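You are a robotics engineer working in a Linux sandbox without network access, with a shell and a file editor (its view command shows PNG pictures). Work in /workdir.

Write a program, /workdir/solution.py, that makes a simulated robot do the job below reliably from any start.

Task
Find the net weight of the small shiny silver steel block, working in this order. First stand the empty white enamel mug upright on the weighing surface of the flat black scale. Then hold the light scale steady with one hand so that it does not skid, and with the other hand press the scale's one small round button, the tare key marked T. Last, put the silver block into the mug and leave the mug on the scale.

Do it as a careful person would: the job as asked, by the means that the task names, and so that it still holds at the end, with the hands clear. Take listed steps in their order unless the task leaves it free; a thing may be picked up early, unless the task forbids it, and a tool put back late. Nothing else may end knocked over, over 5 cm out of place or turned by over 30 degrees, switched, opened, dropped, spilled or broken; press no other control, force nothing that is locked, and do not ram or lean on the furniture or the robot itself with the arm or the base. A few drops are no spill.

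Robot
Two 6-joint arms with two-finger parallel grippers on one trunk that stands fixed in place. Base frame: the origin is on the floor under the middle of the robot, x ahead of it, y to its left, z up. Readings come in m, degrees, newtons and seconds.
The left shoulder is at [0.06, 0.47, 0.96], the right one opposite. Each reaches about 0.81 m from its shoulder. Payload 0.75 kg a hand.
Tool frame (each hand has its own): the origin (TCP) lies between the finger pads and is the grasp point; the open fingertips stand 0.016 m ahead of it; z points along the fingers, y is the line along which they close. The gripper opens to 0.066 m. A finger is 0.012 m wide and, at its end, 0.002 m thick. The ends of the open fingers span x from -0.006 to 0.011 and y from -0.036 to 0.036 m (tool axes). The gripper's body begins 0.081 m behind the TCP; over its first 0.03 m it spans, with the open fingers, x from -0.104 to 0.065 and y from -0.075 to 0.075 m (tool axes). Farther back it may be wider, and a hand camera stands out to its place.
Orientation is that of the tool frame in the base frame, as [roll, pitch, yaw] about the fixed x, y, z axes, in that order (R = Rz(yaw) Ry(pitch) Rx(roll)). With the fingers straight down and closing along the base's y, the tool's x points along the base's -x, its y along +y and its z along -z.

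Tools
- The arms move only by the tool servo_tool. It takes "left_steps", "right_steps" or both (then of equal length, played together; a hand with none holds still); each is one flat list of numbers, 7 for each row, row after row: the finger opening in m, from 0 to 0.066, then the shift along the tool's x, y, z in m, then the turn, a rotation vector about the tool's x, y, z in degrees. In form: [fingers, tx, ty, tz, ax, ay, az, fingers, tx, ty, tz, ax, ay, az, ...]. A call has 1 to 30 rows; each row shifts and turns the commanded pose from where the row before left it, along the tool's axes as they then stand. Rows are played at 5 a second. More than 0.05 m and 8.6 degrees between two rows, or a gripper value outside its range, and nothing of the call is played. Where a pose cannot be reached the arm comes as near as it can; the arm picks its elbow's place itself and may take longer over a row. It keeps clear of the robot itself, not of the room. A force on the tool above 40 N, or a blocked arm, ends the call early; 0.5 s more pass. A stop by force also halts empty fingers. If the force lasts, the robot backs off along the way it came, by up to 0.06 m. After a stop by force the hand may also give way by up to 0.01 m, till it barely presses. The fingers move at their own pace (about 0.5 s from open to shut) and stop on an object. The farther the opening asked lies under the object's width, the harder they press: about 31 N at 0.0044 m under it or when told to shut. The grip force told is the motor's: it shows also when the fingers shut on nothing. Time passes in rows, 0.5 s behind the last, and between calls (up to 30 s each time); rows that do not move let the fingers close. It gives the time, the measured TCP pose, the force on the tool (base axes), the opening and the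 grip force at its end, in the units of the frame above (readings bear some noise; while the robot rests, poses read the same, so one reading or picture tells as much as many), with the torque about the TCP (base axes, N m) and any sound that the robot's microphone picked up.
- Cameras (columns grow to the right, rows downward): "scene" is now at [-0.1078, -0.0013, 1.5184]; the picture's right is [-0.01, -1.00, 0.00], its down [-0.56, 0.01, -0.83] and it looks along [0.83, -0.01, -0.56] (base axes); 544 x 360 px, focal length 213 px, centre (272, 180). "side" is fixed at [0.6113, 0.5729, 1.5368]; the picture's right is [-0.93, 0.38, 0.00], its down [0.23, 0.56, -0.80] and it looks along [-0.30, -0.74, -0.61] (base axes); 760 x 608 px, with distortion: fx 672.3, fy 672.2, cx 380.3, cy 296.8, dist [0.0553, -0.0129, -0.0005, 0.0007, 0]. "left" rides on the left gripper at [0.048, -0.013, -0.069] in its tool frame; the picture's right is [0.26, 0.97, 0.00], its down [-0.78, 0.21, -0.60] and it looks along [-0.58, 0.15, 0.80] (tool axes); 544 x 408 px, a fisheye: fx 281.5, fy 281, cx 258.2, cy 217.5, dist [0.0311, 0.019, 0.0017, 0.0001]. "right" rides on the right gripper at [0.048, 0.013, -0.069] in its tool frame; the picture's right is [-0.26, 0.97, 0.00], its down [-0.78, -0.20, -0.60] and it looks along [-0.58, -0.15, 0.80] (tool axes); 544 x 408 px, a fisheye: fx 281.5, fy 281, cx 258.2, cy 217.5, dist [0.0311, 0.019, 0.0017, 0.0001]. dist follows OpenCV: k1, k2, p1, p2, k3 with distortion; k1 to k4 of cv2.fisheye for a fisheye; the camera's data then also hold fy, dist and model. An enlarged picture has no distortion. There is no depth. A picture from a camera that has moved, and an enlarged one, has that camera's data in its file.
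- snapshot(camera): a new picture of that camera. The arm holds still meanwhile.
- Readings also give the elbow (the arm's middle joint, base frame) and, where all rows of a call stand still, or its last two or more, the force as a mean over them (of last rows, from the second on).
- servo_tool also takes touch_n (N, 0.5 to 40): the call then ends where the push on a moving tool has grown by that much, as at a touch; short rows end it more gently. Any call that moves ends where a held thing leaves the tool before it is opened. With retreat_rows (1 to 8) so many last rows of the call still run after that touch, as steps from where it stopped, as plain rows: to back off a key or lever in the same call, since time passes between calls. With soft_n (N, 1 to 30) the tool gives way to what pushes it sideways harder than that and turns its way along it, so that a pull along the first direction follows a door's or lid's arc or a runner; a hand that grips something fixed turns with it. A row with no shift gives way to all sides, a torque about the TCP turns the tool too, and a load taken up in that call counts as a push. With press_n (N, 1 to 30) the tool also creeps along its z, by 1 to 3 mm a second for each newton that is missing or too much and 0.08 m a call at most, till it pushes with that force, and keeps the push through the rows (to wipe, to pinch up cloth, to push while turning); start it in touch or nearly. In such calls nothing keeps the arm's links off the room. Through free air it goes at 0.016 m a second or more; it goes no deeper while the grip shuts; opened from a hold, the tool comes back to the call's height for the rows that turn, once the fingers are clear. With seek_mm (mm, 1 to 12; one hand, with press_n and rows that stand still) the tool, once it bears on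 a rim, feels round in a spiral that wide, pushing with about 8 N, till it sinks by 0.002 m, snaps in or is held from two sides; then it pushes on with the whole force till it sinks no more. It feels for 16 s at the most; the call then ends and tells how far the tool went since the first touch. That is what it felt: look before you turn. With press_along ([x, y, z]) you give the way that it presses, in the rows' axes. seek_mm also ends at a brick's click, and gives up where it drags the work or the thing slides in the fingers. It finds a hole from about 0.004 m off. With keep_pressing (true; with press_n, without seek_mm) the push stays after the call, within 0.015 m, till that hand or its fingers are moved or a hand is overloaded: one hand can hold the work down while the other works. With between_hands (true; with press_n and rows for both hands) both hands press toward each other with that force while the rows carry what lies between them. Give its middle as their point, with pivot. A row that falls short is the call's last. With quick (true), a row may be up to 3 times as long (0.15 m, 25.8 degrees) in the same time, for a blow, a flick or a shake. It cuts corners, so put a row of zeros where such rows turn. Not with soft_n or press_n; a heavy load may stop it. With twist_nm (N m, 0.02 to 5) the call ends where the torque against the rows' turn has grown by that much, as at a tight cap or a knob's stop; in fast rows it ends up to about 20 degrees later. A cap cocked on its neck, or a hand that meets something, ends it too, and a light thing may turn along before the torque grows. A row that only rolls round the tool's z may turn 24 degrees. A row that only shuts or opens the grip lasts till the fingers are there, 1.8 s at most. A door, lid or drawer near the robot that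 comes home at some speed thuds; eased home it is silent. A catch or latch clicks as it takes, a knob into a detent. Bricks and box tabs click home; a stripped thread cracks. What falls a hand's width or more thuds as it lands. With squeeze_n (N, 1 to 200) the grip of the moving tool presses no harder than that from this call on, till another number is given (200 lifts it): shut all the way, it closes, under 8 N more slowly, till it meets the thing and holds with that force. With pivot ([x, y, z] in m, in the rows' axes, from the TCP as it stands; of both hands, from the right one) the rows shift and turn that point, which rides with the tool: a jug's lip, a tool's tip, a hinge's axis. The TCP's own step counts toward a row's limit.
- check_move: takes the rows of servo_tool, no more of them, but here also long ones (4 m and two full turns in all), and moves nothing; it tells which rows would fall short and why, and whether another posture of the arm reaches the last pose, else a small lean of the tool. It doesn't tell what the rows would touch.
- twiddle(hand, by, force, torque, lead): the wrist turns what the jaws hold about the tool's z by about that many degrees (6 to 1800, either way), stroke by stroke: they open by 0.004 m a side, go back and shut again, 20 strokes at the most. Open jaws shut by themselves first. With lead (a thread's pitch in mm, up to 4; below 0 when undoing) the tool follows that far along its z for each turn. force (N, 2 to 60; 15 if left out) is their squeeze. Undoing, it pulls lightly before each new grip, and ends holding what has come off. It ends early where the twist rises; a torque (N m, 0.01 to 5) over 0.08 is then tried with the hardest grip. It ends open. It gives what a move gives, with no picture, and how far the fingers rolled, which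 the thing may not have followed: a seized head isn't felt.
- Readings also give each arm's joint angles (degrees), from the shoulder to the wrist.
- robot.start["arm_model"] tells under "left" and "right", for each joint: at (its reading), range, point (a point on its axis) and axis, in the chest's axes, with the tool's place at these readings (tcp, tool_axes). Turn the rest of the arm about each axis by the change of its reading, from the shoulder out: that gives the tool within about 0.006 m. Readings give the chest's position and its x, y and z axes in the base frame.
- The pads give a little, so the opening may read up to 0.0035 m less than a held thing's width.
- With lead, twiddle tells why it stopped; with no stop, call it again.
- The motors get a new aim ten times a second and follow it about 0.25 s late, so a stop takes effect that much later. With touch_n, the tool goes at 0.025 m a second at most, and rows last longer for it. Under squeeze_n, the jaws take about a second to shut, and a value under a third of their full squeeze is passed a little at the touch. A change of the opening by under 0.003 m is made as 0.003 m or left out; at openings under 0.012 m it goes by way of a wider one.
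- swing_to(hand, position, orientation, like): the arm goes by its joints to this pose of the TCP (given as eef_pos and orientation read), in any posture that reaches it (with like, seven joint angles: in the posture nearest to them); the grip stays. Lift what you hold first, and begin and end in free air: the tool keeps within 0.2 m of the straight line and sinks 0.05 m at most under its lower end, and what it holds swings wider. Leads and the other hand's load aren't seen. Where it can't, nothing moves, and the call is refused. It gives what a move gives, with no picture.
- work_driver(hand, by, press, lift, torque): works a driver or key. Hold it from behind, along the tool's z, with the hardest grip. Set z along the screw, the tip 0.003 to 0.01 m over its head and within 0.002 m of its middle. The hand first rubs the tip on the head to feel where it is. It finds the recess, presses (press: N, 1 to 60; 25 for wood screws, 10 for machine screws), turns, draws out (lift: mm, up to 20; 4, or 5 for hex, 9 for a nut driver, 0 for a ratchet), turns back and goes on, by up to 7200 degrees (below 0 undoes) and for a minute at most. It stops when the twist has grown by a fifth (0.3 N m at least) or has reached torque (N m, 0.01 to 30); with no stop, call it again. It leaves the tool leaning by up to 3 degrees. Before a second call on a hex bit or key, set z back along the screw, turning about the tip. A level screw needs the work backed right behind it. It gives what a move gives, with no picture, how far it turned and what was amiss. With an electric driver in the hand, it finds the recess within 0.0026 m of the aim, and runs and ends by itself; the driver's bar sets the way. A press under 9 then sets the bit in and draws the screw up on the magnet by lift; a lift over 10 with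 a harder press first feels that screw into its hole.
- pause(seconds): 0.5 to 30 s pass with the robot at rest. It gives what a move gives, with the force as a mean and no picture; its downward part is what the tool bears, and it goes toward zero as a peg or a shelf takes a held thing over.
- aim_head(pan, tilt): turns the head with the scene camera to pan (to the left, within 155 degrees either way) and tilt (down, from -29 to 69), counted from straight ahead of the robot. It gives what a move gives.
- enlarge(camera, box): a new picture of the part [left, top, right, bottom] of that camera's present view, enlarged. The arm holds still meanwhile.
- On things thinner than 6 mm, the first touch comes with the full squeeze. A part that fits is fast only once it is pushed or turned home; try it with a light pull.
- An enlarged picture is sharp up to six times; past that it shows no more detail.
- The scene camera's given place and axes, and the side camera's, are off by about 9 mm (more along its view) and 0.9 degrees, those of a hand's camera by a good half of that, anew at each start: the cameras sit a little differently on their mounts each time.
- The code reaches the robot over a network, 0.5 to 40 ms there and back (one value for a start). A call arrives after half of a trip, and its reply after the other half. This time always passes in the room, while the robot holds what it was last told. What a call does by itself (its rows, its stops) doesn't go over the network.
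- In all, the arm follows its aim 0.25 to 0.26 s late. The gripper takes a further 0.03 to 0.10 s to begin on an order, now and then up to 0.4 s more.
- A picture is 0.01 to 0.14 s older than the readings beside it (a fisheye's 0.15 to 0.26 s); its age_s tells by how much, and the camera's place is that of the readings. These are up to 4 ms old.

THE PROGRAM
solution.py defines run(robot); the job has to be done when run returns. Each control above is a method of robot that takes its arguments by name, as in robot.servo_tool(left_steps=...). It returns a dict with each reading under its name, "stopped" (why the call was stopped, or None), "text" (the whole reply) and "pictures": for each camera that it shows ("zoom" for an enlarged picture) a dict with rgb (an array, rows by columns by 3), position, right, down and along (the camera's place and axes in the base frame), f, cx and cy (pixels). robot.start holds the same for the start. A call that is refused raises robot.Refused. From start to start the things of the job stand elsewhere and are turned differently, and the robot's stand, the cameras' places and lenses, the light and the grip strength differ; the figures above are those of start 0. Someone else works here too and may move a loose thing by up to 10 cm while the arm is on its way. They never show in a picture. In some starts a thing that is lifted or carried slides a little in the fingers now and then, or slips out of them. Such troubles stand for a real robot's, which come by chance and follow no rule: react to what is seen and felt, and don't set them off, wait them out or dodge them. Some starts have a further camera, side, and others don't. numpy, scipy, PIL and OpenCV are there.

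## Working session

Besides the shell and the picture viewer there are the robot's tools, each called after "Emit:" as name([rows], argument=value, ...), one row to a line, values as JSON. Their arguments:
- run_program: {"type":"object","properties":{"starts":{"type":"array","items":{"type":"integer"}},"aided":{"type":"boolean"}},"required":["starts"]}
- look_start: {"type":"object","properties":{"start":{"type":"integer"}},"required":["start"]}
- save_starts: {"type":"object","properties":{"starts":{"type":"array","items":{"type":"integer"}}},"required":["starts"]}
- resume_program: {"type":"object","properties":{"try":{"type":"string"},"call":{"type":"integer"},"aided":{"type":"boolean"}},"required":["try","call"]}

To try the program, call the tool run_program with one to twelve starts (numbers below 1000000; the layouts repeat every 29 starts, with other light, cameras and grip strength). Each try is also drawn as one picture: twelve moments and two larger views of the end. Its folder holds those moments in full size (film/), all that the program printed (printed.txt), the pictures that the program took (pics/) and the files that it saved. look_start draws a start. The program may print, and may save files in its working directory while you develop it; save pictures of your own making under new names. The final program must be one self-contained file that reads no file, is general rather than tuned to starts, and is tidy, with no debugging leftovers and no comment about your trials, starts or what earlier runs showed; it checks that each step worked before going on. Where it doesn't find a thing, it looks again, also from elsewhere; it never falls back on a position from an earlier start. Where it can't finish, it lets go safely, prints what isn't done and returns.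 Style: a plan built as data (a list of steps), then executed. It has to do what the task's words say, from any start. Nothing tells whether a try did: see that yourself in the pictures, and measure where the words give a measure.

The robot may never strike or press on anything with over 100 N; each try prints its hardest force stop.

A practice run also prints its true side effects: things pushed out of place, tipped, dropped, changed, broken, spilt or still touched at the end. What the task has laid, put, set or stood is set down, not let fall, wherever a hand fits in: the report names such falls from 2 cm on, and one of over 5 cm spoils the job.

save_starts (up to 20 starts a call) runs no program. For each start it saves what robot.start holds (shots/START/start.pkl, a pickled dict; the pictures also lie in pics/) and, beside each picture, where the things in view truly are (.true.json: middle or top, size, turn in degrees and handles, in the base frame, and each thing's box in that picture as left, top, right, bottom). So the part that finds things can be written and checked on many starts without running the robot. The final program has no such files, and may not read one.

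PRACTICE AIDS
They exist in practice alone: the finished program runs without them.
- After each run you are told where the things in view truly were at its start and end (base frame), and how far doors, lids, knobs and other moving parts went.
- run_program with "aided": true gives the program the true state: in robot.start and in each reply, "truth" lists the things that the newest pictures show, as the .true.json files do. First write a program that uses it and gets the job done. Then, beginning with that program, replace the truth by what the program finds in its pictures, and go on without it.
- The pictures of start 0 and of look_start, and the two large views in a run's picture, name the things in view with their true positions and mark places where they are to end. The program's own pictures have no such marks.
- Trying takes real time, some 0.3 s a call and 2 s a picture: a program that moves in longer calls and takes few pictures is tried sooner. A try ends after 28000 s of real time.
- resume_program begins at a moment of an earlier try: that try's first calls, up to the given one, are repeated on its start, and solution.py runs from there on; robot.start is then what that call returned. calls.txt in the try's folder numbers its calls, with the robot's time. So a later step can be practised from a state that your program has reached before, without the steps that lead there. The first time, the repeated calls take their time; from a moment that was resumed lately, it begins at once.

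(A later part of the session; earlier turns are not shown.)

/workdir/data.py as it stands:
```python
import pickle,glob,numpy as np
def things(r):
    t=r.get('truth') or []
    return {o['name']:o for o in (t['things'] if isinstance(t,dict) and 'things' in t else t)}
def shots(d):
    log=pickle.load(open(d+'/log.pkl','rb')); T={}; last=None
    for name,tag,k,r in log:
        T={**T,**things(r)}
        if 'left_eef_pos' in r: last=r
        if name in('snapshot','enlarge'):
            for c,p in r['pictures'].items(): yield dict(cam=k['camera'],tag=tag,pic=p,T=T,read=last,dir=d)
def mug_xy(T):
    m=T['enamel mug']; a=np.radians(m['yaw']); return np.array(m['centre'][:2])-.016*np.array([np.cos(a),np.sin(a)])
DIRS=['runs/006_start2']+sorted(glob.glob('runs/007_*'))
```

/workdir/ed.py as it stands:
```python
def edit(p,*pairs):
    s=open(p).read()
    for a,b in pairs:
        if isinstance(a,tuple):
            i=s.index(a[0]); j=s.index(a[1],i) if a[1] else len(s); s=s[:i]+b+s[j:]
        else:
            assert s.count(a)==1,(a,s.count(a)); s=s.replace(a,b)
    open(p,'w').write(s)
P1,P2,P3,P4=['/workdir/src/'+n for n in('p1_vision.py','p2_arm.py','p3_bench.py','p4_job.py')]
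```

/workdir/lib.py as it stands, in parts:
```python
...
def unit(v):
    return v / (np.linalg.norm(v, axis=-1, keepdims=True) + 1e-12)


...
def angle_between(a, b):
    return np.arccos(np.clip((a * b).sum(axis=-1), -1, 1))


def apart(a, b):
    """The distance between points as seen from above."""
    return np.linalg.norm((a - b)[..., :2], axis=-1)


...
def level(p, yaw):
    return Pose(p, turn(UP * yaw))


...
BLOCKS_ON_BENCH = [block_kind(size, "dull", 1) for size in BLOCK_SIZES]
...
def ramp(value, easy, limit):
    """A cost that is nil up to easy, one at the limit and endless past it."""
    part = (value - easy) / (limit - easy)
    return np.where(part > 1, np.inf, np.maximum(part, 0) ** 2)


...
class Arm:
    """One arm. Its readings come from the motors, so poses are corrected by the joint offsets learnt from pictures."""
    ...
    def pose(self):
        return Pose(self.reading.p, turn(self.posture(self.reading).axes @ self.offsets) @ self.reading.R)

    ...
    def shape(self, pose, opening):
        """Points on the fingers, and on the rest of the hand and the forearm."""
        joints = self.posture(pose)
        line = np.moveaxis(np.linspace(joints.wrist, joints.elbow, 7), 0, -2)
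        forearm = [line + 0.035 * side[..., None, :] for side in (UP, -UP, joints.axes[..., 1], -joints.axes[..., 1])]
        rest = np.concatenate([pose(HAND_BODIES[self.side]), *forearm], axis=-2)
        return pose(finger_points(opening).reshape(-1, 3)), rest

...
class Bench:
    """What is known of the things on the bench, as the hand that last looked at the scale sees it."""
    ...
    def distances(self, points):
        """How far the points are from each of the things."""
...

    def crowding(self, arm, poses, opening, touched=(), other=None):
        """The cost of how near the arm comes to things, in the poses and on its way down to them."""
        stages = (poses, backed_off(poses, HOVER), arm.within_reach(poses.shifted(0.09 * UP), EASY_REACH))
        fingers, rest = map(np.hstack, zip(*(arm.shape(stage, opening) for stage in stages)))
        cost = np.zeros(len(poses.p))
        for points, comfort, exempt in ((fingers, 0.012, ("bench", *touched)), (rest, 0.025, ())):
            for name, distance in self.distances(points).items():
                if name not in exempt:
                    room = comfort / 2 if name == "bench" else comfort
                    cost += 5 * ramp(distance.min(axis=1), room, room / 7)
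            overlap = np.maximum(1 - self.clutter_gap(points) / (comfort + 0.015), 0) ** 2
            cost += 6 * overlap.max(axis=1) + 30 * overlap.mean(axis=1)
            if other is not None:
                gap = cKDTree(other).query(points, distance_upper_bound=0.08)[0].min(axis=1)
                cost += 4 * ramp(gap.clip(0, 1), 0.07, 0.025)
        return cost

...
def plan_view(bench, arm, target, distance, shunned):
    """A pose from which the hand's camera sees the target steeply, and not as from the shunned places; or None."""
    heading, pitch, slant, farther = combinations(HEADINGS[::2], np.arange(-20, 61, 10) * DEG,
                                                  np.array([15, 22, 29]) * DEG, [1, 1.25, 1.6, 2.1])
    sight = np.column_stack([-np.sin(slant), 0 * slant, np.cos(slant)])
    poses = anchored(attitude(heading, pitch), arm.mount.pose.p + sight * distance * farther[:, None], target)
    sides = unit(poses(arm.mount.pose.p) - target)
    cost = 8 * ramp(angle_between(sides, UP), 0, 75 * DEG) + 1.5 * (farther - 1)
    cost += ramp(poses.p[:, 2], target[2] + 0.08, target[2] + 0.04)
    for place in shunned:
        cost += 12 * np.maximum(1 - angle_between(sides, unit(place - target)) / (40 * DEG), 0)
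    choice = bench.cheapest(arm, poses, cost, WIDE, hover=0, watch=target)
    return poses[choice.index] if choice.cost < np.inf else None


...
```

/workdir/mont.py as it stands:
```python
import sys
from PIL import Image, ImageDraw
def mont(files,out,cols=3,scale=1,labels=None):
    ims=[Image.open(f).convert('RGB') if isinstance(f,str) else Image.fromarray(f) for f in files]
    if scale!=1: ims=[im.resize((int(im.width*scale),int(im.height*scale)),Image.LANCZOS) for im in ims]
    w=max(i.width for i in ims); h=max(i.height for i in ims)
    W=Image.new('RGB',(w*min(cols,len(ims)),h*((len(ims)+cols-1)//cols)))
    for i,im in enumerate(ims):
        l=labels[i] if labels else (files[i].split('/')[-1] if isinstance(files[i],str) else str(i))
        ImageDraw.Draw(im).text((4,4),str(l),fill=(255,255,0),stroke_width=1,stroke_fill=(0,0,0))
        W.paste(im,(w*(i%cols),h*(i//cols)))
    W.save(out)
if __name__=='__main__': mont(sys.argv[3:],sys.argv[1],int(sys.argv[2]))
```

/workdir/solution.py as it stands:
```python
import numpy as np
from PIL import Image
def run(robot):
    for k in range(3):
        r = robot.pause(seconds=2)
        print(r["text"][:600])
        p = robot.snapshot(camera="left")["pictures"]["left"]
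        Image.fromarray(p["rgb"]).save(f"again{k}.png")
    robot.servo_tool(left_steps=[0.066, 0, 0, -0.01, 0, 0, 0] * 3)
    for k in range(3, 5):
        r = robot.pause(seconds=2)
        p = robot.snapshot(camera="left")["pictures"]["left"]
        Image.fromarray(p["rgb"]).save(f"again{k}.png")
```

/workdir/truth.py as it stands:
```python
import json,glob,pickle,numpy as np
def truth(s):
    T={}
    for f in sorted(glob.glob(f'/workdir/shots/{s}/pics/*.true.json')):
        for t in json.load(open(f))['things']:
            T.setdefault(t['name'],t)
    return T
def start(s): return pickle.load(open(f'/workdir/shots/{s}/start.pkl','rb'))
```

Emit:
resume_program(try="034_start1021", call=165)

```text
start 1021: the program ran to its end; ended at 245 s after 11 calls; force stops 0; side effects: none; picture: runs/035_start1021/film.png
truly, at the start (base frame, m): enamel mug middle [0.42, 0.021, 0.94], turned 148.0 degrees; parts scale pan top [0.534, 0.258, 0.918], turned -2.0 degrees; parts scale middle [0.533, 0.24, 0.909], turned -2.0 degrees; parts scale tare button middle [0.586, 0.152, 0.919], slid to -0.0 (shut 0.0, open 0.002); steel spacer block middle [0.303, 0.291, 0.907], turned 59.0 degrees; wire splice with sleeve middle [0.4, -0.45, 0.907], turned 100.0 degrees; tapper spindle middle [0.46, -0.71, 1.06], slid to 0.0 (shut 0.0, open 0.012); tinned lug on a board middle [0.4, -0.27, 0.911], turned -90.0 degrees; tapper crank middle [0.46, -0.769, 1.151], turned to 0.0 degrees (shut 0.0, open 4320.0); solder spool middle [0.5, -0.303, 0.914], turned -90.0 degrees; dial gauge plunger middle [0.55, -0.19, 1.054], slid to -0.0 (shut 0.0, open 0.03); finishing rag middle [0.533, 0.464, 0.902], its own corners [[0.613, 0.428, 0.901], [0.609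, 0.428, 0.903], [0.46, 0.431, 0.901], [0.457, 0.434, 0.901]], 55% lying open; paint shaker switch middle [0.654, 0.21, 0.929], turned to -0.0 degrees (shut 0.0, open 50.0); marker drawer middle [0.476, -0.548, 0.765], slid to 0.0 (shut 0.0, open 0.328); powder coated bracket middle [0.34, 0.65, 0.917], turned 100.0 degrees; dial gauge stand middle [0.563, -0.19, 0.995], turned -90.0 degrees
truly, at the end (base frame, m): enamel mug middle [0.514, 0.278, 0.958], turned 176.0 degrees; parts scale pan top [0.534, 0.258, 0.918], turned -2.0 degrees; parts scale middle [0.533, 0.24, 0.909], turned -2.0 degrees; parts scale tare button middle [0.586, 0.152, 0.919], slid to -0.0 (shut 0.0, open 0.002); steel spacer block middle [0.533, 0.274, 0.929], turned 148.0 degrees; paint shaker switch middle [0.654, 0.21, 0.929], turned to -0.0 degrees (shut 0.0, open 50.0); soldering iron lead middle [0.624, -0.044, 0.906]; paint shaker cradle middle [0.78, 0.27, 1.001], turned to -40.0 degrees (shut -40.0, open 40.0); wire splice with sleeve middle [0.4, -0.45, 0.907], turned 100.0 degrees; paint shaker middle [0.773, 0.27, 0.935], turned -90.0 degrees; finishing rag middle [0.533, 0.464, 0.902], its own corners [[0.613, 0.428, 0.901], [0.609, 0.428, 0.903], [0.46, 0.431, 0.901], [0.457, 0.434, 0.901]], 55% lying open; tape drawer middle [0.476, 0.402, 0.765], slid to 0.0 (shut 0.0, open 0.328); tapper spindle middle [0.46, -0.71, 1.06], slid to 0.0 (shut 0.0, open 0.012); tinned lug on a board middle [0.4, -0.27, 0.911], turned -90.0 degrees; tapper crank middle [0.46, -0.769, 1.151], turned to 0.0 degrees (shut 0.0, open 4320.0); soldering station dial middle [0.778, -0.05, 0.934], turned to 0.0 degrees (shut 0.0, open 200.0)
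truly, parts that move: parts scale tare button slides from 0 (shut) to 2 (open) mm: -0 at the start, -0 to 1.8 on the way, -0 at the end; tapper spindle slides from 0 (shut) to 12 (open) mm: 0 at the start, 0 to 0 on the way, 0 at the end; tapper crank turns from 0 (shut) to 4320 (open) degrees: 0 at the start, 0 to 0 on the way, 0 at the end; dial gauge plunger slides from 0 (shut) to 30 (open) mm: -0 at the start, -0 to -0 on the way, -0 at the end; paint shaker switch turns from 0 (shut) to 50 (open) degrees: -0 at the start, -0 to -0 on the way, -0 at the end; marker drawer slides from 0 (shut) to 328 (open) mm: 0 at the start, 0 to 0 on the way, 0 at the end; paint shaker cradle turns from -40 (shut) to 40 (open) degrees: -40 at the start, -40 to -40 on the way, -40 at the end; ultrasonic cleaner switch turns from 0 (shut) to 50 (open) degrees: -0 at the start, -0 to -0 on the way, -0 at the end
t: 233.0
left_eef_pos: [0.5146, 0.185, 0.9875]
left_orientation: [177.8, 19.5, 157.6]
left_wrist_force: [13.9, -8.9, 0.0]
left_mean force: [14.58, -9.47, 0.91]
left_torque: [-0.11, 0.05, -0.02]
left_width: 0.0659
left_gripper_force: 0.0
left_joint angles: [34.4, 23.6, 0.0, 73.2, -6.8, 64.7, 14.2]
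left_elbow: [0.2042, 0.3719, 1.2109]
right_eef_pos: [0.2509, -0.4704, 1.1575]
right_orientation: [179.9, -0.7, -180.0]
right_wrist_force: [0.5, 0.2, -0.2]
right_mean force: [1.36, 0.16, 0.4]
right_torque: [-0.01, 0.06, -0.01]
right_width: 0.0659
right_gripper_force: 0.1
right_joint angles: [-0.2, -27.
t: 235.7
left_eef_pos: [0.5143, 0.1852, 0.9879]
left_orientation: [177.8, 19.6, 157.6]
left_wrist_force: [11.5, -8.0, -1.1]
left_mean force: [12.68, -7.95, 0.27]
left_torque: [-0.07, 0.02, -0.01]
left_width: 0.0659
left_gripper_force: 0.0
left_joint angles: [34.4, 23.5, 0.0, 73.3, -6.8, 64.7, 14.2]
left_elbow: [0.2042, 0.3719, 1.2109]
right_eef_pos: [0.2509, -0.4704, 1.1575]
right_orientation: [179.9, -0.7, -180.0]
right_wrist_force: [1.9, -0.2, -0.3]
right_mean force: [0.98, -0.06, 0.39]
right_torque: [-0.01, 0.0, 0.0]
right_width: 0.0659
right_gripper_force: 0.1
right_joint angles: [-0.2, -2
t: 238.4
left_eef_pos: [0.5141, 0.1852, 0.9883]
left_orientation: [177.8, 19.6, 157.5]
left_wrist_force: [11.1, -6.3, -1.4]
left_mean force: [11.25, -7.1, -0.29]
left_torque: [-0.1, 0.03, -0.05]
left_width: 0.0659
left_gripper_force: 0.1
left_joint angles: [34.4, 23.4, 0.0, 73.3, -6.8, 64.7, 14.2]
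left_elbow: [0.204, 0.372, 1.2119]
right_eef_pos: [0.2509, -0.4704, 1.1575]
right_orientation: [179.9, -0.7, -180.0]
right_wrist_force: [0.3, -1.0, 0.1]
right_mean force: [0.99, 0.1, 0.57]
right_torque: [-0.04, 0.01, 0.01]
right_width: 0.0659
right_gripper_force: 0.1
right_joint angles: [-0.2, -27.9,
```

```bash
cd /workdir && ./mk final && cmp lib.py solution.py; ls runs/035_start1021; python mont.py /tmp/b.png 3 runs/035_start1021/again*.png
```

```text
1586 lib.py
again0.png
again1.png
again2.png
again3.png
again4.png
calls.txt
film
film.png
pics
printed.txt
solution.py
```

View /tmp/b.png

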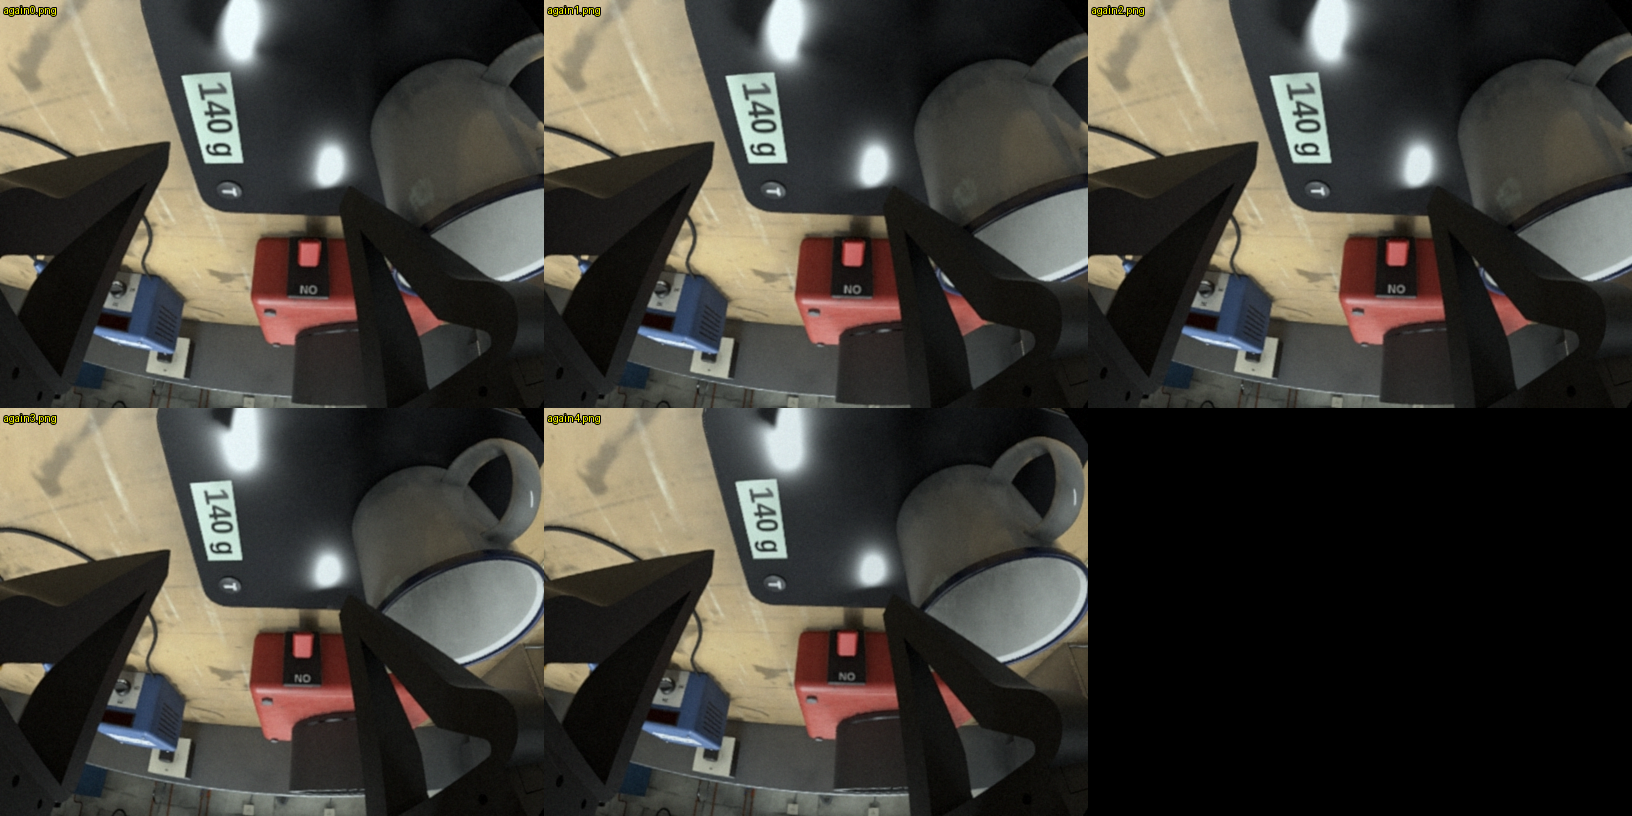

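```bash
cd /workdir && cat dev.py | head -120; cat nv sm mk; cat mv.py; grep -n -i "stop\|force" runs/034_start1018/calls.txt | head; head -5 runs/034_start1018/calls.txt
```

```text
# ======================================================================================= DEV ONLY
import pickle as _pk, time as _time, traceback as _tb
np.set_printoptions(precision=1, suppress=True, linewidth=200)
_T = {}; _LOG = []; _now = [0]
def _say(*a): open('notes.txt', 'a').write('%3d %5.1f ' % (len(_LOG), _now[0]) + ' '.join(str(v) for v in a) + '\n')
def _things(r):
    t = r.get('truth') or []
    return {o['name']: o for o in (t['things'] if isinstance(t, dict) and 'things' in t else t)}
def _true(name):
    o = _T.get({'scale': 'parts scale', 'mug': 'enamel mug', 'block': 'steel spacer block'}[name])
    if not o: return None
    p = np.array(o['centre']) + UP * o['size'][2] / 2
    if name == 'mug': p = p - .016 * ray(o['yaw'] * DEG)
    return level(p, o['yaw'] * DEG)
class _Proxy:
    def __init__(s, r): s._r = r; s.start = r.start; s.Refused = r.Refused; _T.update(_things(r.start))
    def __getattr__(s, n):
        f = getattr(s._r, n)
        def g(**k):
            try: r = f(**k)
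            except s._r.Refused as e: _say('REFUSED', n, e); raise
            _T.update(_things(r)); _now[0] = r.get('t', _now[0])
            keep = dict(r)
            if n not in ('snapshot', 'enlarge'): keep.pop('pictures', None)
            _LOG.append((n, '', k, keep))
            if r.get('stopped') or 'heard' in r.get('text', ''): _say('   !!', n, r.get('stopped'), r['text'].partition('heard')[2][:60].replace('\n', ' '))
            return r
        return g
def _wrap(cls, name, after):
    f = getattr(cls, name)
    def g(*a, **k):
        out = f(*a, **k); after(out, *a, **k); return out
    setattr(cls, name, g)
def _desc(a, P):
    j = a.posture(P); return '%s[t%d r%d s%.3f]' % (a.side[0], angle_between(P.R[:, 2], -UP) / DEG, j.angles[5] / DEG, j.stretch)
def _errs(job):
    out = []
    for n, P in job.bench.poses.items():
        t = _true(n)
        if t is not None:
            m = 180 if n == 'block' else 360
            out += [n, (P.p - t.p) * 1e3, '%.1f' % (((P.yaw - t.yaw) / DEG + m / 2) % m - m / 2)]
        else: out += [n, P.p * 1e3]
    return out
_wrap(Arm, 'nudge', lambda o, a, goal, *x, **k: _say('     nudge', a.side[0], 'miss', (a.pose(TIP) - goal(TIP)) * 1e3, 'sag', (a.reading.p - a.aim.p) * 1e3, 'rot', turn_of(a.pose.R @ goal.R.T) / DEG, 'F', _LOG[-1][3][a.side + '_wrist_force'], 'w', a.width))
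_wrap(Arm, 'travel', lambda o, a, goal, *x, **k: _say('   travel', _desc(a, goal), goal.p * 1e3, 'sag', (a.reading.p - a.aim.p) * 1e3, 'rot', turn_of(a.pose.R @ goal.R.T) / DEG))
_wrap(Arm, 'grip', lambda o, a, *x, **k: _say('   grip', a.side[0], x, 'w', a.width, _LOG[-1][3][a.side + '_gripper_force'], 'sag', (a.reading.p - a.aim.p) * 1e3))
_wrap(Arm, 'learn_lean', lambda o, a, seen, yaw: _say('     lean', a.side[0], 'seen', turn_of(turn(UP * yaw) @ seen.pose.R.T) / DEG, 'sd', np.sqrt(np.diag(seen.covariance)[3:]) / DEG, 'offs', a.offsets / DEG))
_wrap(Job, 'survey', lambda o, j: _say('SURVEY', *_errs(j), 'end %.1f' % j.bench.end_evidence))
_wrap(Job, 'measure', lambda o, j, a, n, *x, **k: _say('  MEASURE', a.side[0], n, 'ok' if o else 'FAILED', *_errs(j)))
_wrap(Arm, 'press', lambda o, a, goal, *x, **k: _say('   READ press', a.side[0], o, 'miss', (a.pose(TIP) - goal(TIP)) * 1e3, 'bear %.1f' % (a.bearing_on * 1e3), 'F', _LOG[-1][3][a.side + '_wrist_force'], 'scale', _T and _true('scale').p * 1e3))
_wrap(Job, 'weigh', lambda o, j: _say('READ weigh', o, 'scale', _T and _true('scale').p * 1e3))
_wrap(Job, 'check_hold', lambda o, j, p: _say('   READ hold', p.pinched, 'w', p.holder.width, 'bear %.1f' % (p.holder.bearing_on * 1e3), 'scale', _T and _true('scale').p * 1e3))
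_best_fit = best_fit
def best_fit(view, kind, poses, spread):
    kn = 'scale' if kind is SCALE else 'mug' if kind is MUG else 'block'
    poses = list(poses); f = _best_fit(view, kind, poses, spread)
    _LOG.append(('locate', kn, dict(camera=(view.camera.p, view.camera.R), poses=[(P.p, P.R) for P in poses], spread=spread, size=kind.size, clear=np.packbits(view.maps['clear'] > 0)), dict(points=None if not f else view.project(f.pose(np.vstack([e.points for e in kind.edges]))))))
    _say('     locate', kn, f and '%.2f %d/%d sd %.1f' % (f.share, f.count, len(kind.edges[0].points), 1e3 * np.trace(f.covariance[:2, :2]) ** .5)); return f
_cp = Job.check_place
def _check_place(j, view, name, known):
    f = locate(view, j.bench.kinds[name], known, (0.11, 0.11))
    _say('   READ place', name, 'hand' if view.lens.get('model') == 'fisheye' else 'head', f and ('%.2f %d off %.0f' % (f.share, f.count, 1e3 * apart(f.pose.p, known))))
    return _cp(j, view, name, known)
Job.check_place = _check_place
_feasible = feasible
def feasible(plan, trouble):
    _say('  plan', type(plan).__name__, '%.1f' % plan.cost, *(['goal t%d' % (angle_between(plan.goal.R[:, 2], -UP) / DEG), 'grip t%d' % (angle_between(plan.grip.R[:, 2], -UP) / DEG)] if isinstance(plan, Move) and plan.cost < np.inf else [plan.holder.side, plan.pinched] if isinstance(plan, Tare) else []))
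    return _feasible(plan, trouble)
_init = Setback.__init__
def _sb(s, *a): _init(s, *a); _say('SETBACK', *a)
Setback.__init__ = _sb
_run = run
def run(robot):
    try: _run(_Proxy(robot))
    except Exception: _say(_tb.format_exc()); raise
    finally: _say('END'); _pk.dump(_LOG, open('log.pkl', 'wb'))
#!/bin/bash
# brief notes: nv RUN [from to] (with a range: everything)
if [ -z "$2" ]; then grep -E 'SURVEY|SETBACK|plan|grip|!!|MEASURE|REFUSED|Error|READ' $1/notes.txt | sed -E 's/ +/ /g; s/np.float64//; s/sag \[[^]]*\]//' | cut -c1-140
else awk -v a=$2 -v b=$3 '$1>=a && $1<=b' $1/notes.txt | sed -E 's/ +/ /g' | cut -c1-150; fi
#!/bin/bash
# one-line summary of each try of a run
for d in runs/$1_*; do echo "== $d $(grep -c . $d/calls.txt) calls"; grep -E 'SETBACK|FAILED|stopped|REFUSED|Error|heard|thud|weigh' $d/notes.txt | sed -E 's/ +/ /g; s/ scale \[.*//' | cut -c1-100 | tr '\n' ';'; echo; done
#!/bin/bash
cd /workdir; cat src/p[0-9]_*.py > lib.py
if [ "$1" = final ]; then cp lib.py solution.py; else cat lib.py dev.py $2 > solution.py; fi
python3 -c "import solution" && wc -l lib.py
import pickle,sys,glob,numpy as np
from data import *
for run in sorted(glob.glob('runs/0[12]*')):
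    try: log=pickle.load(open(run+'/log.pkl','rb'))
    except Exception: continue
    last={}
    for i,(n,t,k,r) in enumerate(log):
        if n=='locate': continue
        T=things(r)
        for name in('enamel mug','parts scale','steel spacer block'):
            if name in T:
                o=T[name]; p=np.array([*(mug_xy(T) if 'mug' in name else o['centre'][:2]),o['centre'][2]])
                if name in last and np.linalg.norm((p-last[name][0])[:2])>.022 and abs(p[2]-last[name][0][2])<.002 and 'left_eef_pos' in r:
                    w=[r[s+'_width'] for s in('left','right')]
                    d=[np.linalg.norm(np.array(r[s+'_eef_pos'])-last[name][0]) for s in('left','right')]
                    if p[2]<.962 and not ('block' in name and p[2]>.93): print(run[5:],i,name.split()[-1],'t %.0f-%.0f'%(last[name][1],r['t']),((p-last[name][0])*1e3).round(),np.round(d,2),w,'z%.3f'%p[2])
                last[name]=(p,r.get('t',0))
1 2.2 s swing_to
2 3.1 s swing_to
3 4.2 s aim_head
4 4.2 s snapshot
5 4.2 s enlarge
```

View /workdir/runs/034_start1018/film.png

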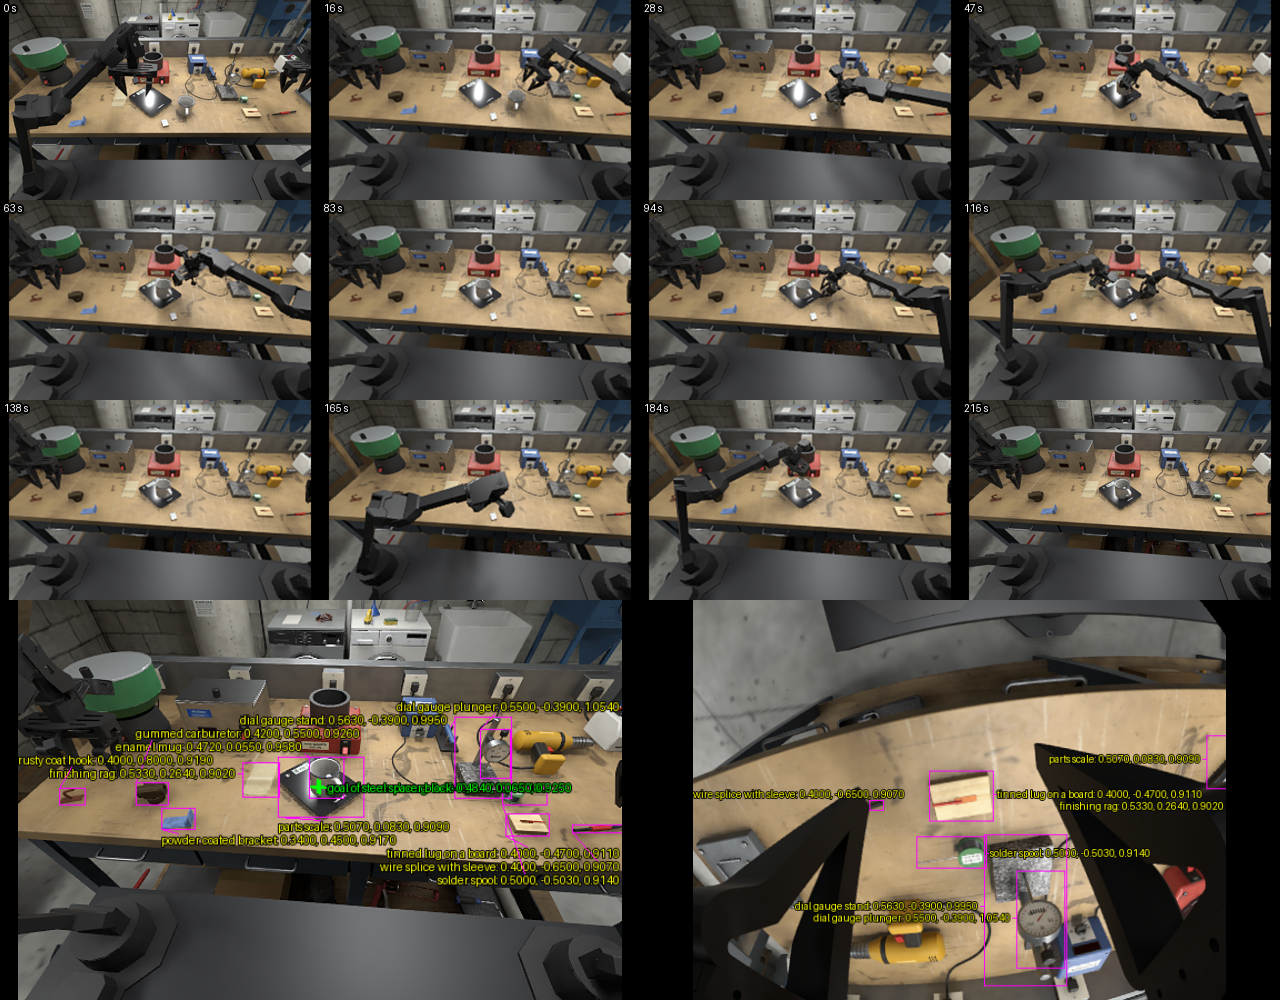

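```bash
cd /workdir && mkdir -p old/src_ctx9 && cp src/* old/src_ctx9/ && cp lib.py old/lib_ctx9.py && cat t4.py | head -60; grep -n swing_to runs/034_start1018/calls.txt | tr '\n' ';'
```

```text
import sys
exec(''.join(open('src/'+f).read() for f in('p1_vision.py','p2_arm.py','p3_bench.py')))
from truth import *; from data import mug_xy; import time
np.set_printoptions(precision=1,suppress=True,linewidth=170)
class R: start=start(0)
L,Rt=Arm(R,'left'),Arm(R,'right')
def desc(a,P):
    if P is None: return '-'
    j=a.posture(P); z=P.R[:,2]
    return '%s[t%d r%d s%.3f]'%(a.side[0],angle_between(z,-UP)/DEG,j.angles[5]/DEG,j.stretch)
def bench_of(s):
    T=truth(s); b=Bench()
    b.poses['scale']=level([*T['parts scale']['centre'][:2],.918],T['parts scale']['yaw']*DEG)
    b.poses['mug']=level([*mug_xy(T),.98],T['enamel mug']['yaw']*DEG)
    b.poses['block']=level([*T['steel spacer block']['centre'][:2],.915],T['steel spacer block']['yaw']*DEG); b.kinds['block']=BLOCKS_ON_BENCH[0]
    b.to_bare_edge=(GRID[:,:,:1,0]-.33).clip(0,1)
    return b
if __name__=='__main__':
  for s in map(int,sys.argv[1:]) if sys.argv[1:] else range(29):
    t0=time.time(); b=bench_of(s); out=[s]
    lack,_=way_into_reach(b,Rt)
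    if lack>0:
        p=plan_push(b,L,Rt); S=b.poses['scale']; out+=['lack %d push %.1f'%(lack*1e3,p.cost)]
        if p.cost<np.inf:
            out+=[desc(L,S*p.start),p.way*1e3]; b.poses['scale']=S.shifted(S.R@unit(p.way)*np.clip(np.linalg.norm(p.way)-.016,0,.04))
    m=min((plan_mug_to_pan(b,a) for a in(L,Rt)),key=lambda m:m.cost)
    if m.cost>4:
        out+=['direct %.1f'%m.cost]; m=plan_hand_over(b,Rt,'mug',L); out+=['relay %.1f'%m.cost]
        b.poses['mug']=b.poses['scale']*m.goal*m.grip.inverse(); m=plan_mug_to_pan(b,L)
    out+=['mug %.1f'%m.cost,desc(m.arm,b.poses['mug']*m.grip)]
    b.poses['mug']=b.poses['scale']*m.goal*m.grip.inverse()
    t=min((plan_tare(b,*p) for p in((L,Rt),(Rt,L))),key=lambda m:m.cost); S=b.poses['scale']
    out+=['tare %.1f'%t.cost]+([('PINCH' if t.pinched else 'top'),desc(t.holder,S*t.hold),desc(t.presser,S*t.press)] if t.cost<np.inf else [])
    m=min((plan_block_to_mug(b,a) for a in(L,Rt)),key=lambda m:m.cost)
    out+=['block %.1f'%m.cost]+([desc(m.arm,b.poses['block']*m.grip),desc(m.arm,b.poses['mug']*m.goal),'fall %d'%(((b.poses['mug']*m.goal*m.grip.inverse())([0,0,-.0075])[2]-.929)*1000)] if m.cost<np.inf else [])
    print(*out,'%.1fs'%(time.time()-t0))
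1:1 2.2 s swing_to;2:2 3.1 s swing_to;31:31 40.5 s swing_to;41:41 58.8 s swing_to;50:50 72.0 s swing_to;58:58 83.6 s swing_to;98:98 132.0 s swing_to;102:102 139.2 s swing_to;140:140 199.6 s swing_to;150:150 215.4 s swing_to;
```

```bash
cd /workdir && python - <<'E'
from ed import *
edit(P3,('''    def crowding(self, arm, poses, opening, touched=(), other=None):
        """The cost of how near the arm comes to things, in the poses and on its way down to them."""''',
'''    def crowding(self, arm, poses, opening, touched=(), other=None, doubt=0.0):
        """The cost of how near the arm comes to things, which may lie off by doubt, in the poses and on its way."""'''),
('ramp(distance.min(axis=1), room, room / 7)','ramp(distance.min(axis=1) - doubt, room, room / 7)'),
('WIDE, hover=0, watch=target)','WIDE, hover=0, watch=target, doubt=0.02)'))
E
./mk dev; cat > t15.py <<'E'
import importlib.util,sys,numpy as np
from truth import *; from data import mug_xy
def load(f):
    s=importlib.util.spec_from_file_location('m',f); m=importlib.util.module_from_spec(s); s.loader.exec_module(m); return m
for f in ('old/lib_ctx9.py','lib.py'):
    m=load(f)
    class R: start=start(0)
    arms=[m.Arm(R,s) for s in('left','right')]; rng=np.random.default_rng(0); st={}
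    for s in range(29):
        T=truth(s); b=m.Bench()
        S=b.poses['scale']=m.level([*T['parts scale']['centre'][:2],.918],T['parts scale']['yaw']*m.DEG)
        b.poses['block']=m.level([*T['steel spacer block']['centre'][:2],.915],T['steel spacer block']['yaw']*m.DEG); b.kinds['block']=m.BLOCKS_ON_BENCH[0]
        for on in (0,1,1):
            b.poses['mug']=m.level(S(m.SCALE_PAN)+[*rng.uniform(-.02,.02,2),.08],rng.uniform(0,6.3)) if on else m.level([*mug_xy(T),.98],T['enamel mug']['yaw']*m.DEG)
            for a in arms:
                for n,t,d in (('scale',S.p,.22),('mug',b.poses['mug'].p,.17),('block',b.poses['block'].p,.17),('display',S(m.SCALE_DISPLAY),.17)):
                    if n=='display' and a is not min(arms,key=lambda a:m.apart(a.shoulder,t)): continue
                    sh=[]
                    for k in range(3 if n=='display' else 1):
                        P=m.plan_view(b,a,t,d,sh); r=st.setdefault((n,on,k),[])
                        if P is None: r.append([np.nan]*3); break
                        c=P(a.mount.pose.p); sh.append(c)
                        gap=min(v.min() for pts in a.shape(P,m.WIDE) for kk,v in b.distances(pts).items() if kk in('mug','handle'))
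                        r.append([gap*1e3,np.linalg.norm(c-t)*1e3,m.angle_between(m.unit(c-t),m.UP)/m.DEG])
    print(f)
    for k,r in sorted(st.items()):
        r=np.array(r); print(k,'none',np.isnan(r[:,0]).sum(),'/',len(r),'gap min %.0f <20mm: %d'%(np.nanmin(r[:,0]),(r[:,0]<20).sum()),'dist mean %.0f max %.0f'%(np.nanmean(r[:,1]),np.nanmax(r[:,1])),'angle mean %.0f max %.0f'%(np.nanmean(r[:,2]),np.nanmax(r[:,2])))
E
python t15.py
```

```text
1586 lib.py
old/lib_ctx9.py
('block', 0, 0) none 0 / 58 gap min 17 <20mm: 1 dist mean 185 max 357 angle mean 17 max 62
('block', 1, 0) none 0 / 116 gap min 16 <20mm: 1 dist mean 185 max 357 angle mean 17 max 62
('display', 0, 0) none 0 / 29 gap min 76 <20mm: 0 dist mean 181 max 272 angle mean 16 max 55
('display', 0, 1) none 0 / 29 gap min 38 <20mm: 0 dist mean 171 max 213 angle mean 45 max 65
('display', 0, 2) none 0 / 29 gap min 49 <20mm: 0 dist mean 179 max 272 angle mean 50 max 72
('display', 1, 0) none 0 / 58 gap min 13 <20mm: 19 dist mean 184 max 272 angle mean 16 max 55
('display', 1, 1) none 0 / 58 gap min 13 <20mm: 11 dist mean 190 max 272 angle mean 45 max 65
('display', 1, 2) none 0 / 58 gap min 3 <20mm: 21 dist mean 190 max 272 angle mean 49 max 72
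('mug', 0, 0) none 0 / 58 gap min 62 <20mm: 0 dist mean 201 max 357 angle mean 25 max 65
('mug', 1, 0) none 0 / 116 gap min 62 <20mm: 0 dist mean 233 max 357 angle mean 37 max 72
('scale', 0, 0) none 0 / 58 gap min 61 <20mm: 0 dist mean 262 max 462 angle mean 33 max 65
('scale', 1, 0) none 0 / 116 gap min 18 <20mm: 1 dist mean 262 max 462 angle mean 33 max 65
lib.py
('block', 0, 0) none 0 / 58 gap min 34 <20mm: 0 dist mean 185 max 357 angle mean 17 max 62
('block', 1, 0) none 0 / 116 gap min 33 <20mm: 0 dist mean 185 max 357 angle mean 17 max 62
('display', 0, 0) none 0 / 29 gap min 76 <20mm: 0 dist mean 181 max 272 angle mean 16 max 55
('display', 0, 1) none 0 / 29 gap min 59 <20mm: 0 dist mean 171 max 213 angle mean 45 max 65
('display', 0, 2) none 0 / 29 gap min 49 <20mm: 0 dist mean 179 max 272 angle mean 50 max 72
('display', 1, 0) none 0 / 58 gap min 31 <20mm: 0 dist mean 198 max 272 angle mean 16 max 55
('display', 1, 1) none 0 / 58 gap min 29 <20mm: 0 dist mean 197 max 272 angle mean 46 max 72
('display', 1, 2) none 0 / 58 gap min 27 <20mm: 0 dist mean 212 max 272 angle mean 51 max 72
('mug', 0, 0) none 0 / 58 gap min 62 <20mm: 0 dist mean 201 max 357 angle mean 25 max 65
('mug', 1, 0) none 0 / 116 gap min 62 <20mm: 0 dist mean 233 max 357 angle mean 37 max 72
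('scale', 0, 0) none 0 / 58 gap min 61 <20mm: 0 dist mean 262 max 462 angle mean 33 max 65
('scale', 1, 0) none 0 / 116 gap min 32 <20mm: 0 dist mean 265 max 462 angle mean 33 max 65
```

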